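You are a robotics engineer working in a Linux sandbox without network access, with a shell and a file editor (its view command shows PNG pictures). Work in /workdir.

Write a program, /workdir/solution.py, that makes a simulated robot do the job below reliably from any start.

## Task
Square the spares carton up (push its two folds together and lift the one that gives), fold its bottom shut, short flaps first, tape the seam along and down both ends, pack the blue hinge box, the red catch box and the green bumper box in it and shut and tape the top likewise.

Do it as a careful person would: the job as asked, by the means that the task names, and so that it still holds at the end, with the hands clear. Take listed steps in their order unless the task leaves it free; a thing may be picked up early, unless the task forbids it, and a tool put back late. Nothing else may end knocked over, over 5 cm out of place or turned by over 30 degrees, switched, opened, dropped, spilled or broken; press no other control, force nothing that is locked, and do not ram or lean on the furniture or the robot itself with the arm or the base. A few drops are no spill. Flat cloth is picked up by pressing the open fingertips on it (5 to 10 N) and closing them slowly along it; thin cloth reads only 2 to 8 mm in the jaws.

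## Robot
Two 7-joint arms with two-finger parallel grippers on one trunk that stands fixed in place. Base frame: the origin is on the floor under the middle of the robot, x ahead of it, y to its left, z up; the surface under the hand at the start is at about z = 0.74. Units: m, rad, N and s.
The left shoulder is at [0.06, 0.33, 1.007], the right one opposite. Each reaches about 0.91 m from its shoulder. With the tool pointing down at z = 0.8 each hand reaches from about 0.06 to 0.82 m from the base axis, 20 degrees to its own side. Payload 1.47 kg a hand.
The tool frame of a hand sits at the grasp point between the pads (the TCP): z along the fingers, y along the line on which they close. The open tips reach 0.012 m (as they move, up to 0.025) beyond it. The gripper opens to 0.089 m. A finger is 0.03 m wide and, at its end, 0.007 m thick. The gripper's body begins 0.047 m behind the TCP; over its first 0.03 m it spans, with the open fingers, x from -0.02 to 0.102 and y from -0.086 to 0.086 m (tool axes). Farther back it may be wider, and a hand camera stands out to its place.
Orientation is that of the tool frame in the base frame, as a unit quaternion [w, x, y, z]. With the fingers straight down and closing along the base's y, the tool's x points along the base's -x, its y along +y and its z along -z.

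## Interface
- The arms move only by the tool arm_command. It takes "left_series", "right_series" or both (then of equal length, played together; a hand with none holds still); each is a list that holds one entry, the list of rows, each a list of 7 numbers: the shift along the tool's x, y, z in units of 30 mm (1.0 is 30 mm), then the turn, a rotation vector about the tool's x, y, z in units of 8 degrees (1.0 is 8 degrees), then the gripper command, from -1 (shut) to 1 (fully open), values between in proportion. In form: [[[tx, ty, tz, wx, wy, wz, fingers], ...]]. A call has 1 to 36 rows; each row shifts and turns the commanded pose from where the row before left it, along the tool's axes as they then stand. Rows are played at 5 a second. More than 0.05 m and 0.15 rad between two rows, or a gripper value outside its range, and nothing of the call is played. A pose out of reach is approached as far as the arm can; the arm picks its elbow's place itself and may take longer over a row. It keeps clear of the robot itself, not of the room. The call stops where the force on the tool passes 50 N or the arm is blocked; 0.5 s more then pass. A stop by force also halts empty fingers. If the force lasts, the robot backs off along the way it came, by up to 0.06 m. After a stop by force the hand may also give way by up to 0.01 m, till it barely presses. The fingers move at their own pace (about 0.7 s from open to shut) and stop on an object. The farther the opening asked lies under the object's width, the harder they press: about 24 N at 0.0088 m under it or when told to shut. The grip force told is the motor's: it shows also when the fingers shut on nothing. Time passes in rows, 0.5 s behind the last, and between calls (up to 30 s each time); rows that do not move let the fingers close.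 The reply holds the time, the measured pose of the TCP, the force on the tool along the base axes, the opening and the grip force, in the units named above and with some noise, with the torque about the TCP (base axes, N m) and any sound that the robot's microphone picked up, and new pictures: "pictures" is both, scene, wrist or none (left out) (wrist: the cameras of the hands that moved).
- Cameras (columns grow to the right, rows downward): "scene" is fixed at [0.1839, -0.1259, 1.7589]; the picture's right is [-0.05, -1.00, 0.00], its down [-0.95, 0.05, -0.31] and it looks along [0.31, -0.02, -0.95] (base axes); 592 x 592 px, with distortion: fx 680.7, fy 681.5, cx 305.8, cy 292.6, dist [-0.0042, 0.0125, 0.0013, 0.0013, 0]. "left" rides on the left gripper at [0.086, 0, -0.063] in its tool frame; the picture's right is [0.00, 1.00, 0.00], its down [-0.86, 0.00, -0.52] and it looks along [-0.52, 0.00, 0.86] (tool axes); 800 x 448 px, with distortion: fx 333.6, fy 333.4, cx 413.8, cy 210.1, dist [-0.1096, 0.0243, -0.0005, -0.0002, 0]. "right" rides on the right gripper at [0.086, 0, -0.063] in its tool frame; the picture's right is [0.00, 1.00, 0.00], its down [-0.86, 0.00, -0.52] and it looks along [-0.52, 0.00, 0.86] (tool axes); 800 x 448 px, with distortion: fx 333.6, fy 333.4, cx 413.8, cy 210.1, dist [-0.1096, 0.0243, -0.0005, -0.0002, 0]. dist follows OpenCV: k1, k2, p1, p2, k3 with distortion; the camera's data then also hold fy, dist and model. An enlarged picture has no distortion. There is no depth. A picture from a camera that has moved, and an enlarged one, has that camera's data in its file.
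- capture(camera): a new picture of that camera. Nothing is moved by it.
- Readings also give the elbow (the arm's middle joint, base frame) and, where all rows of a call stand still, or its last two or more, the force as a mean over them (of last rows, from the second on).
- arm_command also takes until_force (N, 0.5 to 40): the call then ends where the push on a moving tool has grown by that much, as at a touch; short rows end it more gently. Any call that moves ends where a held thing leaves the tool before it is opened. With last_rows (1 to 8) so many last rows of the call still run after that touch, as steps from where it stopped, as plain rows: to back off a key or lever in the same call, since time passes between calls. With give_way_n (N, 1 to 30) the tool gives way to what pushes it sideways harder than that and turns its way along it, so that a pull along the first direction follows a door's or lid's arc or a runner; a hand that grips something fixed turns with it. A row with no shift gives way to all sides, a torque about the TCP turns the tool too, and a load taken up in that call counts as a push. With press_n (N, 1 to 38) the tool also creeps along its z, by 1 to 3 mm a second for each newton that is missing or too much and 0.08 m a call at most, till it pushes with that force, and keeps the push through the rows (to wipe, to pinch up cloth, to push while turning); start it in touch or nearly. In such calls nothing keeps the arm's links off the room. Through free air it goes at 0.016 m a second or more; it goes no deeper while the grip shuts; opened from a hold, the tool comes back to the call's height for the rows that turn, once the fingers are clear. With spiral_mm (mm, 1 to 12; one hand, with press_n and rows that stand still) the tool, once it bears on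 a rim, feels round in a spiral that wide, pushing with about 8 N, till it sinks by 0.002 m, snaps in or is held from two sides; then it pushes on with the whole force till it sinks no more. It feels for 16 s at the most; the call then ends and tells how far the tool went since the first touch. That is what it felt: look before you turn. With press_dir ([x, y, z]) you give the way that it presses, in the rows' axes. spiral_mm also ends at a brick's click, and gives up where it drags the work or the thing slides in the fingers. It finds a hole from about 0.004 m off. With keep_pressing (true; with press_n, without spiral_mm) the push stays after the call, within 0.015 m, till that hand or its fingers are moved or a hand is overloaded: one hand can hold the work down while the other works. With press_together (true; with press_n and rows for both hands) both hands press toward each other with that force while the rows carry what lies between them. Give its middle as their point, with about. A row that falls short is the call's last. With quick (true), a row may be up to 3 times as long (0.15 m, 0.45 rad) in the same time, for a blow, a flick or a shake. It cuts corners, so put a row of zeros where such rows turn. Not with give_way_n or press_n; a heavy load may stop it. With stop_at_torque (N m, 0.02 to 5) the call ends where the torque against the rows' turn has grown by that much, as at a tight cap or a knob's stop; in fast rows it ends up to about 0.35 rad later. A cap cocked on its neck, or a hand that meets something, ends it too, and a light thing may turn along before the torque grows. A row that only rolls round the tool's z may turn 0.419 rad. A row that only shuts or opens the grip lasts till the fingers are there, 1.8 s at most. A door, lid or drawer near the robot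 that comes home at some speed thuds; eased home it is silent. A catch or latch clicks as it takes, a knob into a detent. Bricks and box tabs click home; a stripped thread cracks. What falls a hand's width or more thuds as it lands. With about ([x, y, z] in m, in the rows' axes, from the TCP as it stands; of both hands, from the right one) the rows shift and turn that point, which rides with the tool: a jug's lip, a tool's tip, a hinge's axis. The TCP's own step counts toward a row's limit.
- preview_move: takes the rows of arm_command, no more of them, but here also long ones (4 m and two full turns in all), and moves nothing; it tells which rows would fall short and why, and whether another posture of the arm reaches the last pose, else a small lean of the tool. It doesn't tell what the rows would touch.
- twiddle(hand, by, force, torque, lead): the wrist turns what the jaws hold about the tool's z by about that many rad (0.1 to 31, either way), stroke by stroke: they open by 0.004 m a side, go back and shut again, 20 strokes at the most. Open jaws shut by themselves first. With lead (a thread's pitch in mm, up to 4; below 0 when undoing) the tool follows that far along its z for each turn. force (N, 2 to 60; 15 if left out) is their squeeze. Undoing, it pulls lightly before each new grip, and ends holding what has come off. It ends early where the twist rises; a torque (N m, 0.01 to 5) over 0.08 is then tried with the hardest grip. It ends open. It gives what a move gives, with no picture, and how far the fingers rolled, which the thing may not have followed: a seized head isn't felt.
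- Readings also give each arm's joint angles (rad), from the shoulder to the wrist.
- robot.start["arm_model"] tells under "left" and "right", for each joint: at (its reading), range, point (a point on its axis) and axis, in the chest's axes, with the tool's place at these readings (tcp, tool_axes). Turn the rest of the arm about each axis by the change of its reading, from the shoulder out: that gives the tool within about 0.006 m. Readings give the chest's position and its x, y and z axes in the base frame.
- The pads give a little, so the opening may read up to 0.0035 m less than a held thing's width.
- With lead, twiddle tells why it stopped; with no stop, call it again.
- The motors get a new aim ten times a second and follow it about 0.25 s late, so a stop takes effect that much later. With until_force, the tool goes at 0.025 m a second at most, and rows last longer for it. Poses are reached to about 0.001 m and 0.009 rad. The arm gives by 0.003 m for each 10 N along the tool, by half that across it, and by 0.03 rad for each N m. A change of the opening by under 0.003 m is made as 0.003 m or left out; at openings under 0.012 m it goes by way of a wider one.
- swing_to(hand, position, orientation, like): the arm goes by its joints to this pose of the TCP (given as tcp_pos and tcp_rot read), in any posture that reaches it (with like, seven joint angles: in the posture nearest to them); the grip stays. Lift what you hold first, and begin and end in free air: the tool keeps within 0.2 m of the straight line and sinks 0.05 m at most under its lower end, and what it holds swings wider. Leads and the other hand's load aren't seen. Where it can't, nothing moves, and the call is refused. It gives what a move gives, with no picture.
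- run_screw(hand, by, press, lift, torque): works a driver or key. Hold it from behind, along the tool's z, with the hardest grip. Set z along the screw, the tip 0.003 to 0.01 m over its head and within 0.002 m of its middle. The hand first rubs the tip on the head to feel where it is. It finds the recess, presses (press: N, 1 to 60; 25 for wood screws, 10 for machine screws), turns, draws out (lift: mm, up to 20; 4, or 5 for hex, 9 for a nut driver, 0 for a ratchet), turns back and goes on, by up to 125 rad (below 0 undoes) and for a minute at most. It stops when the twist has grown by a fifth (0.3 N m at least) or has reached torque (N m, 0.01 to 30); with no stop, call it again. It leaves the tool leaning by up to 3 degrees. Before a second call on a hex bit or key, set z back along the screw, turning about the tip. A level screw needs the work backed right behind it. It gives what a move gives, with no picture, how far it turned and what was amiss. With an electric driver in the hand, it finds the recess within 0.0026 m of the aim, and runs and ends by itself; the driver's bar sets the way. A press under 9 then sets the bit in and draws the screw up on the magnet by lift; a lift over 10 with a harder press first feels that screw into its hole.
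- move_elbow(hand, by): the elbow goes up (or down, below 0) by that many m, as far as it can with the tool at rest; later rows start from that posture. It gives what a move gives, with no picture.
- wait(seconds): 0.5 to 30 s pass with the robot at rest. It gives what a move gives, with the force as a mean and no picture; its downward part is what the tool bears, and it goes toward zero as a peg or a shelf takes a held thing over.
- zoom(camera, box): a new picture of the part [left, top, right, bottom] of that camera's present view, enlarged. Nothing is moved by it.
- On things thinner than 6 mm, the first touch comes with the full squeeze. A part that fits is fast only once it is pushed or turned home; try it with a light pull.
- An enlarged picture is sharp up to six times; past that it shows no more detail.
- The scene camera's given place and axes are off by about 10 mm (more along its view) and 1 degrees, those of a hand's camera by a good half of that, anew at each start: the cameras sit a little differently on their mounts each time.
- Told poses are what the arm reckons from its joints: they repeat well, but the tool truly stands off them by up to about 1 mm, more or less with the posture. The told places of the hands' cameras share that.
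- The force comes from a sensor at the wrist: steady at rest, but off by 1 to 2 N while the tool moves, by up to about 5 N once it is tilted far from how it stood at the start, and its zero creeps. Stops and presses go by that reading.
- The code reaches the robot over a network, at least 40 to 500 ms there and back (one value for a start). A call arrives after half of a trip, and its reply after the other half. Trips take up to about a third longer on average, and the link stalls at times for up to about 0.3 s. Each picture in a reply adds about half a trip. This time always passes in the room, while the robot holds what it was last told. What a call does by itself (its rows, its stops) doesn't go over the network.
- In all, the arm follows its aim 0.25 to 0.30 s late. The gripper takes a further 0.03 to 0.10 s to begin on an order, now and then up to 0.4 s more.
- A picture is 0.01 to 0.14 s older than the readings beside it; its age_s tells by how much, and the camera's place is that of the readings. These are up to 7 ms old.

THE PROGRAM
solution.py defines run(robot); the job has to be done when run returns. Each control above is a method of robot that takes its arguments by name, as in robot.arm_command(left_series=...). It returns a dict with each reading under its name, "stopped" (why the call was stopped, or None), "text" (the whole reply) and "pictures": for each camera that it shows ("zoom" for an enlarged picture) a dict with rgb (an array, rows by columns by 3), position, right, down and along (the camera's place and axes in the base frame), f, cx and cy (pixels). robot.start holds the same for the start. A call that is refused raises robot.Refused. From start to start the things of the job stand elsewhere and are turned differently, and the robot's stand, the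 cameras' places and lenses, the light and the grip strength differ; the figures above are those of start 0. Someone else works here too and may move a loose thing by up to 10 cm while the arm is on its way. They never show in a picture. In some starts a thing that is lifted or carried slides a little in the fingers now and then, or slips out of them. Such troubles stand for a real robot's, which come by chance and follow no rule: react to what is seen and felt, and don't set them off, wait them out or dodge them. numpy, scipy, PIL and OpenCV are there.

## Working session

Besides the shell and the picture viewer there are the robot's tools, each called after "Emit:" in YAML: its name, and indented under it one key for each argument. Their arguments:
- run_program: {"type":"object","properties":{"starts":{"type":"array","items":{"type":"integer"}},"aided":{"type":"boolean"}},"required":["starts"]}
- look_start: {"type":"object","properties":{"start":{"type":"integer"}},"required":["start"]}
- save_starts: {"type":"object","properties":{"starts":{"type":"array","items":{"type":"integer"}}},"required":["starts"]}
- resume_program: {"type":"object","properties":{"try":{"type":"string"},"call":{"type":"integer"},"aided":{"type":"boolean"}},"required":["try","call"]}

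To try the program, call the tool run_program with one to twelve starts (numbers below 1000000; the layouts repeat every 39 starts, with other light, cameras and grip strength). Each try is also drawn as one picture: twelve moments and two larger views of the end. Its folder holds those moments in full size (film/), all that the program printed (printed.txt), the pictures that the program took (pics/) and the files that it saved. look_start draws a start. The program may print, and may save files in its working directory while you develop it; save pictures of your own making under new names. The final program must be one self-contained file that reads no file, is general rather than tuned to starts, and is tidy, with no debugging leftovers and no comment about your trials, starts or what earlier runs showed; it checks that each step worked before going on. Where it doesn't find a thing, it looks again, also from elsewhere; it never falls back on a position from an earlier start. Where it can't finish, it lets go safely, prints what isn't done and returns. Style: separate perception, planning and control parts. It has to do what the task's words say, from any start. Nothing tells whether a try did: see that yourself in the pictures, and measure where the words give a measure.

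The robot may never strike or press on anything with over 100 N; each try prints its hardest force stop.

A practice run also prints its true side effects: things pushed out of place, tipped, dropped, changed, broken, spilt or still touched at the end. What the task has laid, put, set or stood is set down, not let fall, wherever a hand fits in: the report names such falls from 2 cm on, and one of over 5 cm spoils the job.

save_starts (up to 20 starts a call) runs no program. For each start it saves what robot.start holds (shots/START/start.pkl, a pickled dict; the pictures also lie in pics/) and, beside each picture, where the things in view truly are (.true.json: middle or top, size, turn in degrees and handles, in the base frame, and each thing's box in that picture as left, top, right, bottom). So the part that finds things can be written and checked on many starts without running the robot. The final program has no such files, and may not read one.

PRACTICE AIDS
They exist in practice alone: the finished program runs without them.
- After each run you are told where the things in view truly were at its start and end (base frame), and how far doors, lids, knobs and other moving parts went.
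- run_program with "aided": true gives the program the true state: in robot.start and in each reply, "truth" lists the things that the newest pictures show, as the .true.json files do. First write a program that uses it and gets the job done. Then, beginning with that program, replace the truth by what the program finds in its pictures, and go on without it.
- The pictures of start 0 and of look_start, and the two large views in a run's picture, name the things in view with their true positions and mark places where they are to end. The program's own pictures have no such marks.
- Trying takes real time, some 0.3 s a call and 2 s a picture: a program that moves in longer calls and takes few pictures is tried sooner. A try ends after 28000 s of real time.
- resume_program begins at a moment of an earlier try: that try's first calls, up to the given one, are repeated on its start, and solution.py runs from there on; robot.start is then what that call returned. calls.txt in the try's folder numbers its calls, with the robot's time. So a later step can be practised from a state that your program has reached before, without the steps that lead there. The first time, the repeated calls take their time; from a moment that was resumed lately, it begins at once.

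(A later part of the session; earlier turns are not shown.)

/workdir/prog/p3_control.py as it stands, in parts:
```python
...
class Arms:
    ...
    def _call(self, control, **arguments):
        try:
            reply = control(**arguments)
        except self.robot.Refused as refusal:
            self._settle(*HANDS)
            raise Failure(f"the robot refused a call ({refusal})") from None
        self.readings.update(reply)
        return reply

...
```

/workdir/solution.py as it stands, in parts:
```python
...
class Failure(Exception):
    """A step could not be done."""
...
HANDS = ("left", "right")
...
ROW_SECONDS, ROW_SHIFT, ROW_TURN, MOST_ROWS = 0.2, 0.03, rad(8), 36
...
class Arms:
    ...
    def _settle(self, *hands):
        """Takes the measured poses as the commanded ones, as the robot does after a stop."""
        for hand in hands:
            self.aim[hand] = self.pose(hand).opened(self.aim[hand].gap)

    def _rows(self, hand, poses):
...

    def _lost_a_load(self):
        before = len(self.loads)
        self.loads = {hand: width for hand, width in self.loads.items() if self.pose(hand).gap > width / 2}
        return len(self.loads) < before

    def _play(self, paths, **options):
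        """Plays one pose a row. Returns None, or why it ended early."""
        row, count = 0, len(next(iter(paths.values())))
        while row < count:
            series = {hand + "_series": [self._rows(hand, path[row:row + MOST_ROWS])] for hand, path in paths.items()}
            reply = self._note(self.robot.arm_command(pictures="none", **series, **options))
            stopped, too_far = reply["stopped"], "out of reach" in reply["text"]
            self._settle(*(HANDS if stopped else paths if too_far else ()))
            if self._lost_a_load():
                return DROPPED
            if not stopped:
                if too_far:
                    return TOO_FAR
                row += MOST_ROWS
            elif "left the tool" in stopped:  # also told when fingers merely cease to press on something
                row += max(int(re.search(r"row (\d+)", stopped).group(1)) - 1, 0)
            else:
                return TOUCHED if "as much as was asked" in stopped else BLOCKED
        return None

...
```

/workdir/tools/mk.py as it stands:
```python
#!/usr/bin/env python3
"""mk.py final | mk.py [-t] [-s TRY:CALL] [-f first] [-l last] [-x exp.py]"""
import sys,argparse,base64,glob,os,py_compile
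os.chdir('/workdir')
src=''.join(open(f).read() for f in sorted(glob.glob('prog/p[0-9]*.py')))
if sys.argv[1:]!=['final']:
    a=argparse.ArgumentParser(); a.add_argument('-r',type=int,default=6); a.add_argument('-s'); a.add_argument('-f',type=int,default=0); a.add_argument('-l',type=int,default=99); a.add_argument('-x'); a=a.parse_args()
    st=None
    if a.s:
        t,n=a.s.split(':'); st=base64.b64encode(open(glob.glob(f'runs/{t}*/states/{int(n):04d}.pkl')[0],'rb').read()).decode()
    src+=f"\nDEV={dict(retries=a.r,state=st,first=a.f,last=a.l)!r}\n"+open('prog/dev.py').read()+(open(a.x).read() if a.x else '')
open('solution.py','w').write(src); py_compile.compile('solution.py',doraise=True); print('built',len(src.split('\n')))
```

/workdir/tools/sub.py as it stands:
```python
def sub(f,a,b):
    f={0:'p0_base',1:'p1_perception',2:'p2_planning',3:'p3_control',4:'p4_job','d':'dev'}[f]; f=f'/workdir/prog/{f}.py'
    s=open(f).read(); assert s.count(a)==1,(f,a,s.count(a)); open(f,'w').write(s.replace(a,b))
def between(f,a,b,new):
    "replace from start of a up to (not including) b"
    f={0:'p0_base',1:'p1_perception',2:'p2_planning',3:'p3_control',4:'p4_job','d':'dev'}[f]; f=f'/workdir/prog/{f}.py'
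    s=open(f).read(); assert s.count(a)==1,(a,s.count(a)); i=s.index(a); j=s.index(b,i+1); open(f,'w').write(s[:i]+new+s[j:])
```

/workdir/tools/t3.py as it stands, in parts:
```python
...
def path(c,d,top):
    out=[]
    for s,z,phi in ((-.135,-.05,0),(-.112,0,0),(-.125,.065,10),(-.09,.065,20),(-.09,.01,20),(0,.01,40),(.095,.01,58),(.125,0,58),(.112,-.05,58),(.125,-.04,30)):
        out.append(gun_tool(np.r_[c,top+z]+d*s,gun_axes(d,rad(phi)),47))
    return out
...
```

```bash
cd /workdir && grep -n "aim" prog/dev.py | cut -c1-220; grep -n "aim\|_rows\|_play" tools/dry.py | cut -c1-200
```

```text
32:                        e = B.T @ (np.array(r[h + '_tcp_pos']) - s.job.arms.aim[h].p) * 1000
34:                        w, x, y, z = r[h + '_tcp_rot']; e = np.degrees(B.T @ rotation_vector(Rotation.from_quat([x, y, z, w]).as_matrix() @ s.job.arms.aim[h].R.T))
129:    return dict(job=enc({k: v for k, v in job.__dict__.items() if k not in ('arms', 'scene')}), aim=enc(job.arms.aim), loads=job.arms.loads,
163:    if st: job.__dict__.update(dec(st['job'])); job.arms.aim = dec(st['aim']); job.arms.loads = st['loads']; job.scene.__dict__.update(dec(st['scene']))
19:        s.aim={h:Arms.pose(s,h) for h in HANDS}; s.q={h:Arms.joints(s,h) for h in HANDS}; s.loads={}; s.job=job; s.notes={}; s.rows=0
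20:    def pose(s,h): return s.aim[h]
27:    def grip(s,h,w): s.loads[h]=w; s.aim[h]=s.aim[h].opened(w); return True
29:        s.q[h],e=s.models[h].posture(goal); s.aim[h]=goal.opened(s.aim[h].gap if goal.gap is None else goal.gap); s.note('swing '+h,-1)
34:    def _play(s,paths,**o):
39:                p=paths[h][i]; p=p.opened(s.aim[h].gap if p.gap is None else p.gap)
42:                s.q[h]=q; s.aim[h]=p
48:                        s.aim[h]=s.models[h].chain(q)[0].opened(p.gap); return TOO_FAR
49:            O={h:outline(s.aim[h]) for h in HANDS}
```

```bash
cd /workdir && cat > /tmp/e9.py <<'EOF'
exec(open('/workdir/tools/sub.py').read())
sub(3,'''            self._settle(*HANDS)
            raise Failure(f"the robot refused''','''            raise Failure(f"the robot refused''')
sub(3,'''            series = {hand + "_series": [self._rows(hand, path[row:row + MOST_ROWS])] for hand, path in paths.items()}
            reply = self._call(self.robot.arm_command, pictures="none", **series, **options)
''','''            reply = self._command({hand: path[row:row + MOST_ROWS] for hand, path in paths.items()}, options)
''')
sub(3,'''    def _lost_a_load(self):''','''    def _command(self, paths, options):
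        before = dict(self.aim)
        series = {hand + "_series": [self._rows(hand, path)] for hand, path in paths.items()}
        try:
            return self._call(self.robot.arm_command, pictures="none", **series, **options)
        except Failure:
            self.aim = before  # none of the rows was played
            raise

    def _lost_a_load(self):''')
EOF
python3 /tmp/e9.py; python3 tools/lint.py 1; python3 tools/mk.py final; cp -r prog prog_ctx13d; cp solution.py final_A.py; grep -n -i -E "open\(|pickle|print\(|truth|trial|start [0-9]|debug|todo" solution.py
```

```text
default never overridden solve rounds
default never overridden persist tries
2308 lines; >120: 0 max 120
built 2308
637:                     key=lambda trial: flap_support(views, trial, i) - 8 * abs(trial.flaps[i] - guess.flaps[i]))
774:            trials = []
778:                trials.append((Gun.lying((middle - handle.middle)[:2], turn, stance),
780:            yield best_of(trials)[0], red
2305:            print(f"Stopped while {name}: {failure}. Not done: {', '.join(name for name, _ in steps[i:])}.")
2307:    print("The carton is packed, and taped at the bottom and the top.")
```

Emit:
run_program:
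  starts: [220,221,223,225,227,228,229,230,231,232]

```text
start 220: the program ran to its end; ended at 1043 s after 432 calls; force stops 0; side effects: none; picture: runs/101_start220/film.png
truly, at the start (base frame, m): spares carton middle [0.546, 0.022, 0.742], turned -97.0 degrees; blue hinge box middle [0.594, 0.205, 0.758], turned -20.0 degrees; spares carton inside top [0.502, 0.027, 0.813], turned -97.0 degrees; red catch box middle [0.734, 0.318, 0.759], turned 60.0 degrees; green bumper box middle [0.826, 0.203, 0.754], turned -33.0 degrees; spares carton back bottom flap middle [0.443, -0.106, 0.751], turned to 0.0 degrees (shut 90.0, open 0.0); spares carton right bottom flap middle [0.444, -0.137, 0.744], turned to -0.0 degrees (shut 90.0, open 0.0); spares carton back wall middle [0.529, -0.117, 0.751], turned to 178.0 degrees (shut 90.0, open 0.0); spares carton right wall middle [0.525, -0.147, 0.744], turned to 2.0 degrees (shut 90.0, open 0.0); spares carton front bottom flap middle [0.461, 0.032, 0.742], turned to 0.0 degrees (shut 90.0, open 0.0); spares carton left bottom flap middle [0.468, 0.062, 0.748], turned to 0.0 degrees (shut 90.0, open 0.0); spares carton back top flap middle [0.615, -0.128, 0.751], turned to 0.0 degrees (shut 90.0, open 0.0); spares carton right top flap middle [0.607, -0.157, 0.744], turned to -0.0 degrees (shut 90.0, open 0.0); spares carton left wall middle [0.55, 0.052, 0.748], turned to 2.0 degrees (shut 90.0, open 0.0); spares carton front top flap middle [0.632, 0.011, 0.742], turned to 0.0 degrees (shut 90.0, open 0.0); spares carton left top flap middle [0.632, 0.042, 0.748], turned to 0.0 degrees (shut 90.0, open 0.0)
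truly, at the end (base frame, m): spares carton middle [0.511, -0.235, 0.792], turned -128.0 degrees; spares carton right top flap middle [0.412, -0.243, 0.839], turned to 90.0 degrees (shut 90.0, open 0.0); spares carton right wall middle [0.39, -0.271, 0.792], turned to 89.0 degrees (shut 90.0, open 0.0); spares carton front top flap middle [0.483, -0.213, 0.843], turned to 90.2 degrees (shut 90.0, open 0.0); spares carton back top flap middle [0.425, -0.17, 0.843], turned to 90.3 degrees (shut 90.0, open 0.0); red tape gun middle [0.583, -0.495, 0.769], turned 11.0 degrees; spares carton left top flap middle [0.495, -0.14, 0.839], turned to 90.0 degrees (shut 90.0, open 0.0); spares carton back wall middle [0.397, -0.148, 0.792], turned to 91.0 degrees (shut 90.0, open 0.0); spares carton left wall middle [0.517, -0.112, 0.792], turned to 89.0 degrees (shut 90.0, open 0.0)
truly, parts that move: spares carton back bottom flap turns from 90 (shut) to 0 (open) degrees: 0 at the start, 0 to 90.4 on the way, 90 at the end; spares carton right bottom flap turns from 90 (shut) to 0 (open) degrees: -0 at the start, -0 to 154.3 on the way, 89.7 at the end; spares carton back wall turns from 90 (shut) to 0 (open) degrees: 178 at the start, 45.6 to 178 on the way, 91 at the end; spares carton right wall turns from 90 (shut) to 0 (open) degrees: 2 at the start, 2 to 134.5 on the way, 89 at the end; spares carton front bottom flap turns from 90 (shut) to 0 (open) degrees: 0 at the start, 0 to 90.3 on the way, 90 at the end; spares carton left bottom flap turns from 90 (shut) to 0 (open) degrees: 0 at the start, 0 to 141.6 on the way, 89.7 at the end; spares carton back top flap turns from 90 (shut) to 0 (open) degrees: 0 at the start, -88.4 to 90.3 on the way, 90.3 at the end;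 spares carton right top flap turns from 90 (shut) to 0 (open) degrees: -0 at the start, -0 to 138.5 on the way, 90 at the end
The carton is packed, and taped at the bottom and the top.

start 221: the program ran to its end; ended at 977 s after 429 calls; force stops 0; side effects: none; picture: runs/101_start221/film.png
truly, at the start (base frame, m): spares carton middle [0.537, -0.1, 0.742], turned -101.0 degrees; blue hinge box middle [0.584, 0.091, 0.758], turned 2.0 degrees; spares carton inside top [0.493, -0.092, 0.813], turned -101.0 degrees; red catch box middle [0.741, 0.225, 0.759], turned -49.0 degrees; green bumper box middle [0.79, 0.044, 0.754], turned 76.0 degrees; spares carton back wall middle [0.511, -0.237, 0.751], turned to 178.0 degrees (shut 90.0, open 0.0); spares carton back bottom flap middle [0.426, -0.222, 0.751], turned to 0.0 degrees (shut 90.0, open 0.0); spares carton back top flap middle [0.596, -0.253, 0.751], turned to 0.0 degrees (shut 90.0, open 0.0); spares carton left wall middle [0.542, -0.07, 0.748], turned to 2.0 degrees (shut 90.0, open 0.0); spares carton front bottom flap middle [0.452, -0.084, 0.742], turned to 0.0 degrees (shut 90.0, open 0.0); spares carton front top flap middle [0.621, -0.116, 0.742], turned to 0.0 degrees (shut 90.0, open 0.0); spares carton left bottom flap middle [0.461, -0.055, 0.748], turned to 0.0 degrees (shut 90.0, open 0.0); spares carton left top flap middle [0.623, -0.085, 0.748], turned to 0.0 degrees (shut 90.0, open 0.0); red tape gun middle [0.615, -0.549, 0.769], turned 35.0 degrees
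truly, at the end (base frame, m): spares carton middle [0.493, -0.22, 0.792], turned -128.0 degrees; spares carton right top flap middle [0.395, -0.229, 0.839], turned to 89.9 degrees (shut 90.0, open 0.0); spares carton right wall middle [0.373, -0.258, 0.792], turned to 89.0 degrees (shut 90.0, open 0.0); spares carton front top flap middle [0.465, -0.199, 0.843], turned to 90.2 degrees (shut 90.0, open 0.0); spares carton back top flap middle [0.407, -0.156, 0.843], turned to 90.3 degrees (shut 90.0, open 0.0); spares carton left top flap middle [0.477, -0.125, 0.839], turned to 89.9 degrees (shut 90.0, open 0.0); red tape gun middle [0.615, -0.547, 0.769], turned 34.0 degrees; spares carton back wall middle [0.378, -0.134, 0.792], turned to 91.0 degrees (shut 90.0, open 0.0); spares carton left wall middle [0.498, -0.097, 0.792], turned to 89.0 degrees (shut 90.0, open 0.0)
truly, parts that move: spares carton back wall turns from 90 (shut) to 0 (open) degrees: 178 at the start, 45 to 178 on the way, 91 at the end; spares carton back bottom flap turns from 90 (shut) to 0 (open) degrees: 0 at the start, 0 to 90.4 on the way, 90 at the end; spares carton back top flap turns from 90 (shut) to 0 (open) degrees: 0 at the start, -87.1 to 90.3 on the way, 90.3 at the end; spares carton left wall turns from 90 (shut) to 0 (open) degrees: 2 at the start, 2 to 135 on the way, 89 at the end; spares carton front bottom flap turns from 90 (shut) to 0 (open) degrees: 0 at the start, 0 to 90.3 on the way, 90 at the end; spares carton front top flap turns from 90 (shut) to 0 (open) degrees: 0 at the start, -88.1 to 90.3 on the way, 90.2 at the end; spares carton left bottom flap turns from 90 (shut) to 0 (open) degrees: 0 at the start, 0 to 147.9 on the way, 89.7 at the end; spares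 carton left top flap turns from 90 (shut) to 0 (open) degrees: 0 at the start, 0 to 140.9 on the way, 89.9 at the end
The carton is packed, and taped at the bottom and the top.

start 223: the program ran to its end; ended at 1273 s after 529 calls; force stops 0; side effects: none; picture: runs/101_start223/film.png
truly, at the start (base frame, m): spares carton middle [0.52, -0.083, 0.742], turned -91.0 degrees; blue hinge box middle [0.569, 0.114, 0.758], turned -76.0 degrees; spares carton inside top [0.475, -0.082, 0.813], turned -91.0 degrees; red catch box middle [0.763, 0.248, 0.759], turned 18.0 degrees; green bumper box middle [0.748, 0.145, 0.754], turned 77.0 degrees; spares carton back bottom flap middle [0.431, -0.221, 0.751], turned to 0.0 degrees (shut 90.0, open 0.0); spares carton right bottom flap middle [0.434, -0.251, 0.744], turned to -0.0 degrees (shut 90.0, open 0.0); spares carton back wall middle [0.517, -0.222, 0.751], turned to 178.0 degrees (shut 90.0, open 0.0); spares carton right wall middle [0.516, -0.253, 0.744], turned to 2.0 degrees (shut 90.0, open 0.0); spares carton front bottom flap middle [0.434, -0.081, 0.742], turned to 0.0 degrees (shut 90.0, open 0.0); spares carton left bottom flap middle [0.438, -0.051, 0.748], turned to 0.0 degrees (shut 90.0, open 0.0); spares carton back top flap middle [0.603, -0.224, 0.751], turned to 0.0 degrees (shut 90.0, open 0.0); spares carton left wall middle [0.521, -0.052, 0.748], turned to 2.0 degrees (shut 90.0, open 0.0); spares carton right top flap middle [0.599, -0.254, 0.744], turned to -0.0 degrees (shut 90.0, open 0.0); spares carton front top flap middle [0.606, -0.084, 0.742], turned to 0.0 degrees (shut 90.0, open 0.0); spares carton left top flap middle [0.603, -0.054, 0.748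], turned to 0.0 degrees (shut 90.0, open 0.0)
truly, at the end (base frame, m): spares carton middle [0.5, -0.22, 0.792], turned -128.0 degrees; spares carton right top flap middle [0.402, -0.229, 0.839], turned to 89.9 degrees (shut 90.0, open 0.0); spares carton right wall middle [0.38, -0.258, 0.792], turned to 89.0 degrees (shut 90.0, open 0.0); spares carton front top flap middle [0.472, -0.198, 0.843], turned to 90.2 degrees (shut 90.0, open 0.0); spares carton back top flap middle [0.413, -0.156, 0.843], turned to 90.2 degrees (shut 90.0, open 0.0); red tape gun middle [0.569, -0.514, 0.769], turned 14.0 degrees; spares carton left top flap middle [0.483, -0.125, 0.839], turned to 89.9 degrees (shut 90.0, open 0.0); spares carton back wall middle [0.385, -0.134, 0.792], turned to 91.0 degrees (shut 90.0, open 0.0); spares carton left wall middle [0.505, -0.097, 0.792], turned to 89.0 degrees (shut 90.0, open 0.0)
truly, parts that move: spares carton back bottom flap turns from 90 (shut) to 0 (open) degrees: 0 at the start, 0 to 90.4 on the way, 89.9 at the end; spares carton right bottom flap turns from 90 (shut) to 0 (open) degrees: -0 at the start, -0 to 139.1 on the way, 89.7 at the end; spares carton back wall turns from 90 (shut) to 0 (open) degrees: 178 at the start, 45 to 178 on the way, 91 at the end; spares carton right wall turns from 90 (shut) to 0 (open) degrees: 2 at the start, 2 to 135 on the way, 89 at the end; spares carton front bottom flap turns from 90 (shut) to 0 (open) degrees: 0 at the start, 0 to 90.3 on the way, 90 at the end; spares carton left bottom flap turns from 90 (shut) to 0 (open) degrees: 0 at the start, 0 to 156.7 on the way, 89.7 at the end; spares carton back top flap turns from 90 (shut) to 0 (open) degrees: 0 at the start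, -89.5 to 90.3 on the way, 90.2 at the end; spares carton left wall turns from 90 (shut) to 0 (open) degrees: 2 at the start, 2 to 135 on the way, 89 at the end
The carton is packed, and taped at the bottom and the top.

start 225: the program ran to its end; ended at 1189 s after 448 calls; force stops 1, the hardest at 53 N; side effects: none; picture: runs/101_start225/film.png
truly, at the start (base frame, m): spares carton middle [0.598, -0.128, 0.742], turned -89.0 degrees; blue hinge box middle [0.465, 0.206, 0.758], turned 175.0 degrees; spares carton inside top [0.554, -0.129, 0.813], turned -89.0 degrees; red catch box middle [0.444, 0.038, 0.759], turned 87.0 degrees; green bumper box middle [0.715, 0.064, 0.754], turned -119.0 degrees; spares carton back bottom flap middle [0.516, -0.27, 0.751], turned to 0.0 degrees (shut 90.0, open 0.0); spares carton front bottom flap middle [0.512, -0.13, 0.742], turned to 0.0 degrees (shut 90.0, open 0.0); spares carton left bottom flap middle [0.515, -0.1, 0.748], turned to 0.0 degrees (shut 90.0, open 0.0); spares carton back wall middle [0.602, -0.268, 0.751], turned to 178.0 degrees (shut 90.0, open 0.0); spares carton left wall middle [0.598, -0.098, 0.748], turned to 2.0 degrees (shut 90.0, open 0.0); spares carton back top flap middle [0.688, -0.266, 0.751], turned to 0.0 degrees (shut 90.0, open 0.0); spares carton left top flap middle [0.68, -0.096, 0.748], turned to 0.0 degrees (shut 90.0, open 0.0); spares carton front top flap middle [0.685, -0.126, 0.742], turned to 0.0 degrees (shut 90.0, open 0.0)
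truly, at the end (base frame, m): spares carton middle [0.51, -0.233, 0.792], turned -128.0 degrees; spares carton right top flap middle [0.412, -0.242, 0.839], turned to 90.0 degrees (shut 90.0, open 0.0); spares carton right wall middle [0.39, -0.271, 0.792], turned to 88.9 degrees (shut 90.0, open 0.0); spares carton front top flap middle [0.482, -0.212, 0.843], turned to 90.2 degrees (shut 90.0, open 0.0); spares carton back top flap middle [0.423, -0.169, 0.843], turned to 90.3 degrees (shut 90.0, open 0.0); spares carton left top flap middle [0.494, -0.138, 0.839], turned to 90.0 degrees (shut 90.0, open 0.0); red tape gun middle [0.57, -0.561, 0.769], turned 8.0 degrees; spares carton back wall middle [0.395, -0.147, 0.792], turned to 91.1 degrees (shut 90.0, open 0.0); spares carton left wall middle [0.515, -0.11, 0.792], turned to 88.9 degrees (shut 90.0, open 0.0)
truly, parts that move: spares carton back bottom flap turns from 90 (shut) to 0 (open) degrees: 0 at the start, 0 to 90.5 on the way, 90 at the end; spares carton front bottom flap turns from 90 (shut) to 0 (open) degrees: 0 at the start, 0 to 90.4 on the way, 90 at the end; spares carton left bottom flap turns from 90 (shut) to 0 (open) degrees: 0 at the start, 0 to 150.2 on the way, 89.7 at the end; spares carton back wall turns from 90 (shut) to 0 (open) degrees: 178 at the start, 45.8 to 178 on the way, 91.1 at the end; spares carton left wall turns from 90 (shut) to 0 (open) degrees: 2 at the start, 2 to 134.2 on the way, 88.9 at the end; spares carton back top flap turns from 90 (shut) to 0 (open) degrees: 0 at the start, -87.6 to 90.3 on the way, 90.3 at the end; spares carton left top flap turns from 90 (shut) to 0 (open) degrees: 0 at the start, 0 to 140.9 on the way, 90 at the end; spares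 carton front top flap turns from 90 (shut) to 0 (open) degrees: 0 at the start, -87 to 90.3 on the way, 90.2 at the end
The carton is packed, and taped at the bottom and the top.

start 227: the program ran to its end; ended at 971 s after 443 calls; force stops 0; side effects: none; picture: runs/101_start227/film.png
truly, at the start (base frame, m): spares carton middle [0.524, -0.171, 0.742], turned -66.0 degrees; blue hinge box middle [0.602, 0.036, 0.758], turned -24.0 degrees; spares carton inside top [0.483, -0.189, 0.813], turned -66.0 degrees; red catch box middle [0.74, 0.131, 0.759], turned -100.0 degrees; green bumper box middle [0.464, 0.144, 0.754], turned -145.0 degrees; spares carton left bottom flap middle [0.437, -0.177, 0.748], turned to 0.0 degrees (shut 90.0, open 0.0); spares carton front bottom flap middle [0.445, -0.206, 0.742], turned to 0.0 degrees (shut 90.0, open 0.0); spares carton left wall middle [0.512, -0.144, 0.748], turned to 2.0 degrees (shut 90.0, open 0.0); spares carton back bottom flap middle [0.501, -0.334, 0.751], turned to 0.0 degrees (shut 90.0, open 0.0); spares carton back wall middle [0.58, -0.3, 0.751], turned to 178.0 degrees (shut 90.0, open 0.0); spares carton left top flap middle [0.588, -0.111, 0.748], turned to 0.0 degrees (shut 90.0, open 0.0); spares carton front top flap middle [0.603, -0.137, 0.742], turned to 0.0 degrees (shut 90.0, open 0.0); spares carton back top flap middle [0.66, -0.265, 0.751], turned to 0.0 degrees (shut 90.0, open 0.0)
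truly, at the end (base frame, m): spares carton middle [0.511, -0.229, 0.792], turned -127.0 degrees; spares carton right top flap middle [0.413, -0.239, 0.839], turned to 90.0 degrees (shut 90.0, open 0.0); spares carton right wall middle [0.391, -0.267, 0.792], turned to 89.0 degrees (shut 90.0, open 0.0); spares carton front top flap middle [0.483, -0.208, 0.843], turned to 90.2 degrees (shut 90.0, open 0.0); spares carton back top flap middle [0.424, -0.165, 0.843], turned to 90.3 degrees (shut 90.0, open 0.0); red tape gun middle [0.57, -0.557, 0.769], turned 20.0 degrees; spares carton left top flap middle [0.494, -0.134, 0.839], turned to 90.0 degrees (shut 90.0, open 0.0); spares carton back wall middle [0.396, -0.144, 0.792], turned to 91.0 degrees (shut 90.0, open 0.0); spares carton left wall middle [0.515, -0.106, 0.792], turned to 89.0 degrees (shut 90.0, open 0.0)
truly, parts that move: spares carton left bottom flap turns from 90 (shut) to 0 (open) degrees: 0 at the start, 0 to 138.1 on the way, 89.7 at the end; spares carton front bottom flap turns from 90 (shut) to 0 (open) degrees: 0 at the start, 0 to 90.3 on the way, 90 at the end; spares carton left wall turns from 90 (shut) to 0 (open) degrees: 2 at the start, 2 to 134.8 on the way, 89 at the end; spares carton back bottom flap turns from 90 (shut) to 0 (open) degrees: 0 at the start, 0 to 90.4 on the way, 90 at the end; spares carton back wall turns from 90 (shut) to 0 (open) degrees: 178 at the start, 45.2 to 178 on the way, 91 at the end; spares carton left top flap turns from 90 (shut) to 0 (open) degrees: 0 at the start, 0 to 140.9 on the way, 90 at the end; spares carton front top flap turns from 90 (shut) to 0 (open) degrees: 0 at the start, -88 to 90.3 on the way, 90.2 at the end; spares carton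 back top flap turns from 90 (shut) to 0 (open) degrees: 0 at the start, -87.9 to 90.3 on the way, 90.3 at the end
The carton is packed, and taped at the bottom and the top.

start 228: the program ran to its end; ended at 947 s after 406 calls; force stops 0; side effects: none; picture: runs/101_start228/film.png
truly, at the start (base frame, m): spares carton middle [0.53, -0.091, 0.742], turned -78.0 degrees; blue hinge box middle [0.707, 0.005, 0.758], turned 94.0 degrees; spares carton inside top [0.487, -0.1, 0.813], turned -78.0 degrees; red catch box middle [0.562, 0.146, 0.759], turned 74.0 degrees; green bumper box middle [0.696, 0.189, 0.754], turned -149.0 degrees; spares carton back bottom flap middle [0.475, -0.245, 0.751], turned to 0.0 degrees (shut 90.0, open 0.0); spares carton front bottom flap middle [0.446, -0.109, 0.742], turned to 0.0 degrees (shut 90.0, open 0.0); spares carton left bottom flap middle [0.443, -0.078, 0.748], turned to 0.0 degrees (shut 90.0, open 0.0); spares carton back wall middle [0.56, -0.227, 0.751], turned to 178.0 degrees (shut 90.0, open 0.0); spares carton left wall middle [0.524, -0.061, 0.748], turned to 2.0 degrees (shut 90.0, open 0.0); spares carton back top flap middle [0.644, -0.209, 0.751], turned to 0.0 degrees (shut 90.0, open 0.0); spares carton front top flap middle [0.615, -0.073, 0.742], turned to 0.0 degrees (shut 90.0, open 0.0); spares carton left top flap middle [0.605, -0.044, 0.748], turned to 0.0 degrees (shut 90.0, open 0.0)
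truly, at the end (base frame, m): spares carton middle [0.513, -0.235, 0.792], turned -128.0 degrees; spares carton right top flap middle [0.415, -0.244, 0.839], turned to 89.8 degrees (shut 90.0, open 0.0); spares carton right wall middle [0.394, -0.273, 0.792], turned to 89.0 degrees (shut 90.0, open 0.0); spares carton front top flap middle [0.485, -0.213, 0.843], turned to 90.1 degrees (shut 90.0, open 0.0); spares carton back top flap middle [0.426, -0.171, 0.843], turned to 90.2 degrees (shut 90.0, open 0.0); spares carton left top flap middle [0.496, -0.14, 0.839], turned to 89.8 degrees (shut 90.0, open 0.0); spares carton back wall middle [0.398, -0.149, 0.792], turned to 91.0 degrees (shut 90.0, open 0.0); red tape gun middle [0.55, -0.648, 0.769], turned -15.0 degrees; spares carton left wall middle [0.518, -0.111, 0.792], turned to 89.0 degrees (shut 90.0, open 0.0)
truly, parts that move: spares carton back bottom flap turns from 90 (shut) to 0 (open) degrees: 0 at the start, 0 to 90.4 on the way, 90 at the end; spares carton front bottom flap turns from 90 (shut) to 0 (open) degrees: 0 at the start, 0 to 90.3 on the way, 90 at the end; spares carton left bottom flap turns from 90 (shut) to 0 (open) degrees: 0 at the start, 0 to 144.9 on the way, 89.7 at the end; spares carton back wall turns from 90 (shut) to 0 (open) degrees: 178 at the start, 45 to 178 on the way, 91 at the end; spares carton left wall turns from 90 (shut) to 0 (open) degrees: 2 at the start, 2 to 135 on the way, 89 at the end; spares carton back top flap turns from 90 (shut) to 0 (open) degrees: 0 at the start, -89.2 to 90.2 on the way, 90.2 at the end; spares carton front top flap turns from 90 (shut) to 0 (open) degrees: 0 at the start, -89.4 to 90.3 on the way, 90.1 at the end; spares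 carton left top flap turns from 90 (shut) to 0 (open) degrees: 0 at the start, 0 to 140.9 on the way, 89.8 at the end
The carton is packed, and taped at the bottom and the top.

start 229: the program ran to its end; ended at 1258 s after 478 calls; force stops 0; side effects: none; picture: runs/101_start229/film.png
truly, at the start (base frame, m): blue hinge box middle [0.644, 0.269, 0.758], turned -43.0 degrees; spares carton inside top [0.677, -0.063, 0.813], turned 165.0 degrees; red catch box middle [0.72, 0.119, 0.759], turned -11.0 degrees; green bumper box middle [0.568, 0.097, 0.754], turned 5.0 degrees; spares carton right bottom flap middle [0.522, 0.017, 0.744], turned to -0.0 degrees (shut 90.0, open 0.0); spares carton back bottom flap middle [0.552, 0.013, 0.751], turned to 0.0 degrees (shut 90.0, open 0.0); spares carton back top flap middle [0.508, -0.154, 0.751], turned to 0.0 degrees (shut 90.0, open 0.0); spares carton right top flap middle [0.48, -0.143, 0.744], turned to -0.0 degrees (shut 90.0, open 0.0); spares carton right wall middle [0.501, -0.063, 0.744], turned to 2.0 degrees (shut 90.0, open 0.0); spares carton back wall middle [0.53, -0.071, 0.751], turned to 178.0 degrees (shut 90.0, open 0.0); spares carton front top flap middle [0.644, -0.19, 0.742], turned to 0.0 degrees (shut 90.0, open 0.0); spares carton front bottom flap middle [0.688, -0.023, 0.742], turned to 0.0 degrees (shut 90.0, open 0.0); spares carton left top flap middle [0.674, -0.194, 0.748], turned to 0.0 degrees (shut 90.0, open 0.0); spares carton left bottom flap middle [0.716, -0.034, 0.748], turned to 0.0 degrees (shut 90.0, open 0.0); spares carton left wall middle [0.695, -0.114, 0.748], turned to 2.0 degrees (shut 90.0, open 0.0)
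truly, at the end (base frame, m): spares carton middle [0.512, -0.233, 0.792], turned -128.0 degrees; spares carton right top flap middle [0.414, -0.242, 0.839], turned to 90.0 degrees (shut 90.0, open 0.0); spares carton right wall middle [0.392, -0.27, 0.792], turned to 89.0 degrees (shut 90.0, open 0.0); spares carton front top flap middle [0.484, -0.211, 0.843], turned to 90.3 degrees (shut 90.0, open 0.0); spares carton back top flap middle [0.425, -0.168, 0.843], turned to 90.3 degrees (shut 90.0, open 0.0); red tape gun middle [0.599, -0.455, 0.769], turned 8.0 degrees; spares carton left top flap middle [0.496, -0.138, 0.839], turned to 90.0 degrees (shut 90.0, open 0.0); spares carton back wall middle [0.397, -0.146, 0.792], turned to 91.0 degrees (shut 90.0, open 0.0); spares carton left wall middle [0.517, -0.109, 0.792], turned to 89.0 degrees (shut 90.0, open 0.0)
truly, parts that move: spares carton right bottom flap turns from 90 (shut) to 0 (open) degrees: -0 at the start, -0.1 to 154.6 on the way, 89.7 at the end; spares carton back bottom flap turns from 90 (shut) to 0 (open) degrees: 0 at the start, 0 to 90.4 on the way, 90 at the end; spares carton back top flap turns from 90 (shut) to 0 (open) degrees: 0 at the start, -88.9 to 90.3 on the way, 90.3 at the end; spares carton right top flap turns from 90 (shut) to 0 (open) degrees: -0 at the start, -0.2 to 138.4 on the way, 90 at the end; spares carton right wall turns from 90 (shut) to 0 (open) degrees: 2 at the start, 2 to 135 on the way, 89 at the end; spares carton back wall turns from 90 (shut) to 0 (open) degrees: 178 at the start, 45 to 178 on the way, 91 at the end; spares carton front top flap turns from 90 (shut) to 0 (open) degrees: 0 at the start, -86.9 to 90.3 on the way, 90.3 at the end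; spares carton front bottom flap turns from 90 (shut) to 0 (open) degrees: 0 at the start, -0.1 to 90.3 on the way, 90 at the end
The carton is packed, and taped at the bottom and the top.

start 230: the program ran to its end; ended at 358 s after 179 calls; force stops 0; side effects: none; picture: runs/101_start230/film.png
truly, at the start (base frame, m): spares carton middle [0.603, -0.096, 0.742], turned -149.0 degrees; blue hinge box middle [0.567, 0.09, 0.758], turned 87.0 degrees; spares carton inside top [0.58, -0.058, 0.813], turned -149.0 degrees; red catch box middle [0.656, 0.265, 0.759], turned -154.0 degrees; green bumper box middle [0.658, 0.154, 0.754], turned -126.0 degrees; spares carton left bottom flap middle [0.586, -0.01, 0.748], turned to 0.0 degrees (shut 90.0, open 0.0); spares carton front bottom flap middle [0.558, -0.022, 0.742], turned to 0.0 degrees (shut 90.0, open 0.0); spares carton back bottom flap middle [0.438, -0.094, 0.751], turned to 0.0 degrees (shut 90.0, open 0.0); spares carton right bottom flap middle [0.414, -0.112, 0.744], turned to -0.0 degrees (shut 90.0, open 0.0); spares carton back wall middle [0.482, -0.168, 0.751], turned to 178.0 degrees (shut 90.0, open 0.0); spares carton right wall middle [0.456, -0.183, 0.744], turned to 2.0 degrees (shut 90.0, open 0.0); spares carton left wall middle [0.628, -0.08, 0.748], turned to 2.0 degrees (shut 90.0, open 0.0); spares carton back top flap middle [0.527, -0.242, 0.751], turned to 0.0 degrees (shut 90.0, open 0.0); spares carton front top flap middle [0.647, -0.17, 0.742], turned to 0.0 degrees (shut 90.0, open 0.0); spares carton left top flap middle [0.671, -0.151, 0.748], turned to 0.0 degrees (shut 90.0, open 0.0)
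truly, at the end (base frame, m): spares carton middle [0.521, -0.021, 0.742], turned -109.0 degrees; blue hinge box middle [0.548, 0.321, 0.758], turned -170.0 degrees; spares carton inside top [0.479, -0.007, 0.813], turned -109.0 degrees; red catch box middle [0.666, 0.322, 0.759], turned -170.0 degrees; green bumper box middle [0.428, 0.322, 0.754], turned -35.0 degrees; spares carton back wall middle [0.48, -0.141, 0.805], turned to 155.0 degrees (shut 90.0, open 0.0); spares carton left bottom flap middle [0.455, 0.04, 0.775], turned to 0.3 degrees (shut 90.0, open 0.0); spares carton back top flap middle [0.562, -0.169, 0.804], turned to 0.5 degrees (shut 90.0, open 0.0); spares carton back bottom flap middle [0.399, -0.114, 0.805], turned to 0.0 degrees (shut 90.0, open 0.0); spares carton right wall middle [0.468, -0.177, 0.772], turned to 25.0 degrees (shut 90.0, open 0.0); spares carton right top flap middle [0.546, -0.204, 0.771], turned to -0.1 degrees (shut 90.0, open 0.0); spares carton right bottom flap middle [0.39, -0.15, 0.771], turned to -0.0 degrees (shut 90.0, open 0.0); spares carton left wall middle [0.533, 0.014, 0.775], turned to 25.0 degrees (shut 90.0, open 0.0); spares carton front bottom flap middle [0.44, 0.006, 0.742], turned to 0.0 degrees (shut 90.0, open 0.0); spares carton left top flap middle [0.611, -0.013, 0.775], turned to 0.0 degrees (shut 90.0, open 0.0)
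truly, parts that move: spares carton left bottom flap turns from 90 (shut) to 0 (open) degrees: 0 at the start, 0 to 0.5 on the way, 0.3 at the end; spares carton front bottom flap turns from 90 (shut) to 0 (open) degrees: 0 at the start, -0.1 to 0.1 on the way, 0 at the end; spares carton back bottom flap turns from 90 (shut) to 0 (open) degrees: 0 at the start, 0 to 0 on the way, 0 at the end; spares carton right bottom flap turns from 90 (shut) to 0 (open) degrees: -0 at the start, -0 to -0 on the way, -0 at the end; spares carton back wall turns from 90 (shut) to 0 (open) degrees: 178 at the start, 111.7 to 178 on the way, 155 at the end; spares carton right wall turns from 90 (shut) to 0 (open) degrees: 2 at the start, 2 to 25 on the way, 25 at the end; spares carton left wall turns from 90 (shut) to 0 (open) degrees: 2 at the start, 2 to 68.4 on the way, 25 at the end; spares carton back top flap turns from 90 (shut) to 0 (open) degrees: 0 at the start, 0 to 0.6 on the way, 0.5 at the end
Stopped while squaring the carton: the green box was nowhere to be seen. Not done: squaring the carton, shutting and taping the bottom, turning the carton over, packing the boxes, shutting and taping the top, taking the hands away.

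start 231: the program ran to its end; ended at 1027 s after 454 calls; force stops 0; side effects: none; picture: runs/101_start231/film.png
truly, at the start (base frame, m): blue hinge box middle [0.673, 0.141, 0.758], turned -5.0 degrees; spares carton inside top [0.452, 0.005, 0.813], turned -140.0 degrees; red catch box middle [0.588, 0.272, 0.759], turned -119.0 degrees; green bumper box middle [0.701, 0.024, 0.754], turned -83.0 degrees; spares carton back top flap middle [0.431, -0.186, 0.751], turned to 0.0 degrees (shut 90.0, open 0.0); spares carton back wall middle [0.375, -0.12, 0.751], turned to 178.0 degrees (shut 90.0, open 0.0); spares carton front top flap middle [0.537, -0.095, 0.742], turned to 0.0 degrees (shut 90.0, open 0.0); spares carton left top flap middle [0.558, -0.073, 0.748], turned to 0.0 degrees (shut 90.0, open 0.0); spares carton back bottom flap middle [0.319, -0.054, 0.751], turned to 0.0 degrees (shut 90.0, open 0.0); spares carton left wall middle [0.504, -0.01, 0.748], turned to 2.0 degrees (shut 90.0, open 0.0); spares carton front bottom flap middle [0.425, 0.036, 0.742], turned to 0.0 degrees (shut 90.0, open 0.0); spares carton left bottom flap middle [0.451, 0.053, 0.748], turned to 0.0 degrees (shut 90.0, open 0.0)
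truly, at the end (base frame, m): spares carton middle [0.513, -0.234, 0.792], turned -127.0 degrees; spares carton right top flap middle [0.415, -0.244, 0.839], turned to 90.0 degrees (shut 90.0, open 0.0); spares carton right wall middle [0.393, -0.272, 0.792], turned to 89.0 degrees (shut 90.0, open 0.0); spares carton front top flap middle [0.485, -0.213, 0.843], turned to 90.2 degrees (shut 90.0, open 0.0); spares carton back top flap middle [0.426, -0.17, 0.843], turned to 90.3 degrees (shut 90.0, open 0.0); spares carton left top flap middle [0.496, -0.139, 0.839], turned to 90.0 degrees (shut 90.0, open 0.0); spares carton back wall middle [0.398, -0.149, 0.792], turned to 91.0 degrees (shut 90.0, open 0.0); red tape gun middle [0.674, -0.504, 0.769], turned 17.0 degrees; spares carton left wall middle [0.517, -0.111, 0.792], turned to 89.0 degrees (shut 90.0, open 0.0)
truly, parts that move: spares carton back top flap turns from 90 (shut) to 0 (open) degrees: 0 at the start, -87.8 to 90.3 on the way, 90.3 at the end; spares carton back wall turns from 90 (shut) to 0 (open) degrees: 178 at the start, 45.2 to 178 on the way, 91 at the end; spares carton front top flap turns from 90 (shut) to 0 (open) degrees: 0 at the start, -88.6 to 90.3 on the way, 90.2 at the end; spares carton left top flap turns from 90 (shut) to 0 (open) degrees: 0 at the start, 0 to 140.9 on the way, 90 at the end; spares carton back bottom flap turns from 90 (shut) to 0 (open) degrees: 0 at the start, 0 to 90.4 on the way, 90 at the end; spares carton left wall turns from 90 (shut) to 0 (open) degrees: 2 at the start, 2 to 134.8 on the way, 89 at the end; spares carton front bottom flap turns from 90 (shut) to 0 (open) degrees: 0 at the start, -0.2 to 90.3 on the way, 90 at the end; spares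 carton left bottom flap turns from 90 (shut) to 0 (open) degrees: 0 at the start, 0 to 145.6 on the way, 89.7 at the end
The carton is packed, and taped at the bottom and the top.

start 232: the program ran to its end; ended at 1070 s after 427 calls; force stops 0; side effects: none; picture: runs/101_start232/film.png
truly, at the start (base frame, m): spares carton middle [0.576, -0.149, 0.742], turned -127.0 degrees; blue hinge box middle [0.648, 0.106, 0.758], turned -29.0 degrees; spares carton inside top [0.54, -0.122, 0.813], turned -127.0 degrees; red catch box middle [0.488, 0.075, 0.759], turned -25.0 degrees; green bumper box middle [0.819, 0.142, 0.754], turned -94.0 degrees; spares carton back bottom flap middle [0.423, -0.21, 0.751], turned to 0.0 degrees (shut 90.0, open 0.0); spares carton right bottom flap middle [0.408, -0.236, 0.744], turned to -0.0 degrees (shut 90.0, open 0.0); spares carton back wall middle [0.492, -0.261, 0.751], turned to 178.0 degrees (shut 90.0, open 0.0); spares carton right wall middle [0.474, -0.286, 0.744], turned to 2.0 degrees (shut 90.0, open 0.0); spares carton front bottom flap middle [0.506, -0.097, 0.742], turned to 0.0 degrees (shut 90.0, open 0.0); spares carton back top flap middle [0.562, -0.313, 0.751], turned to 0.0 degrees (shut 90.0, open 0.0); spares carton right top flap middle [0.541, -0.334, 0.744], turned to -0.0 degrees (shut 90.0, open 0.0); spares carton left bottom flap middle [0.527, -0.076, 0.748], turned to 0.0 degrees (shut 90.0, open 0.0); spares carton left wall middle [0.594, -0.125, 0.748], turned to 2.0 degrees (shut 90.0, open 0.0); spares carton front top flap middle [0.645, -0.2, 0.742], turned to 0.0 degrees (shut 90.0, open 0.0); spares carton left top flap middle [0.66, -0.174, 0.748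], turned to 0.0 degrees (shut 90.0, open 0.0)
truly, at the end (base frame, m): spares carton middle [0.512, -0.233, 0.792], turned -128.0 degrees; spares carton right top flap middle [0.413, -0.241, 0.839], turned to 90.0 degrees (shut 90.0, open 0.0); spares carton right wall middle [0.391, -0.269, 0.792], turned to 89.0 degrees (shut 90.0, open 0.0); spares carton front top flap middle [0.484, -0.211, 0.843], turned to 90.2 degrees (shut 90.0, open 0.0); spares carton back top flap middle [0.425, -0.168, 0.843], turned to 90.3 degrees (shut 90.0, open 0.0); red tape gun middle [0.604, -0.429, 0.769], turned -9.0 degrees; spares carton left top flap middle [0.496, -0.137, 0.839], turned to 90.0 degrees (shut 90.0, open 0.0); spares carton back wall middle [0.397, -0.146, 0.792], turned to 91.0 degrees (shut 90.0, open 0.0); spares carton left wall middle [0.517, -0.109, 0.792], turned to 89.0 degrees (shut 90.0, open 0.0)
truly, parts that move: spares carton back bottom flap turns from 90 (shut) to 0 (open) degrees: 0 at the start, 0 to 90.4 on the way, 90 at the end; spares carton right bottom flap turns from 90 (shut) to 0 (open) degrees: -0 at the start, -0 to 140.4 on the way, 89.7 at the end; spares carton back wall turns from 90 (shut) to 0 (open) degrees: 178 at the start, 45 to 178 on the way, 91 at the end; spares carton right wall turns from 90 (shut) to 0 (open) degrees: 2 at the start, 2 to 135 on the way, 89 at the end; spares carton front bottom flap turns from 90 (shut) to 0 (open) degrees: 0 at the start, -0.1 to 90.4 on the way, 90 at the end; spares carton back top flap turns from 90 (shut) to 0 (open) degrees: 0 at the start, -88.2 to 90.3 on the way, 90.3 at the end; spares carton right top flap turns from 90 (shut) to 0 (open) degrees: -0 at the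 start, -0 to 138.5 on the way, 90 at the end; spares carton left bottom flap turns from 90 (shut) to 0 (open) degrees: 0 at the start, 0 to 155.6 on the way, 89.7 at the end
The carton is packed, and taped at the bottom and the top.
```

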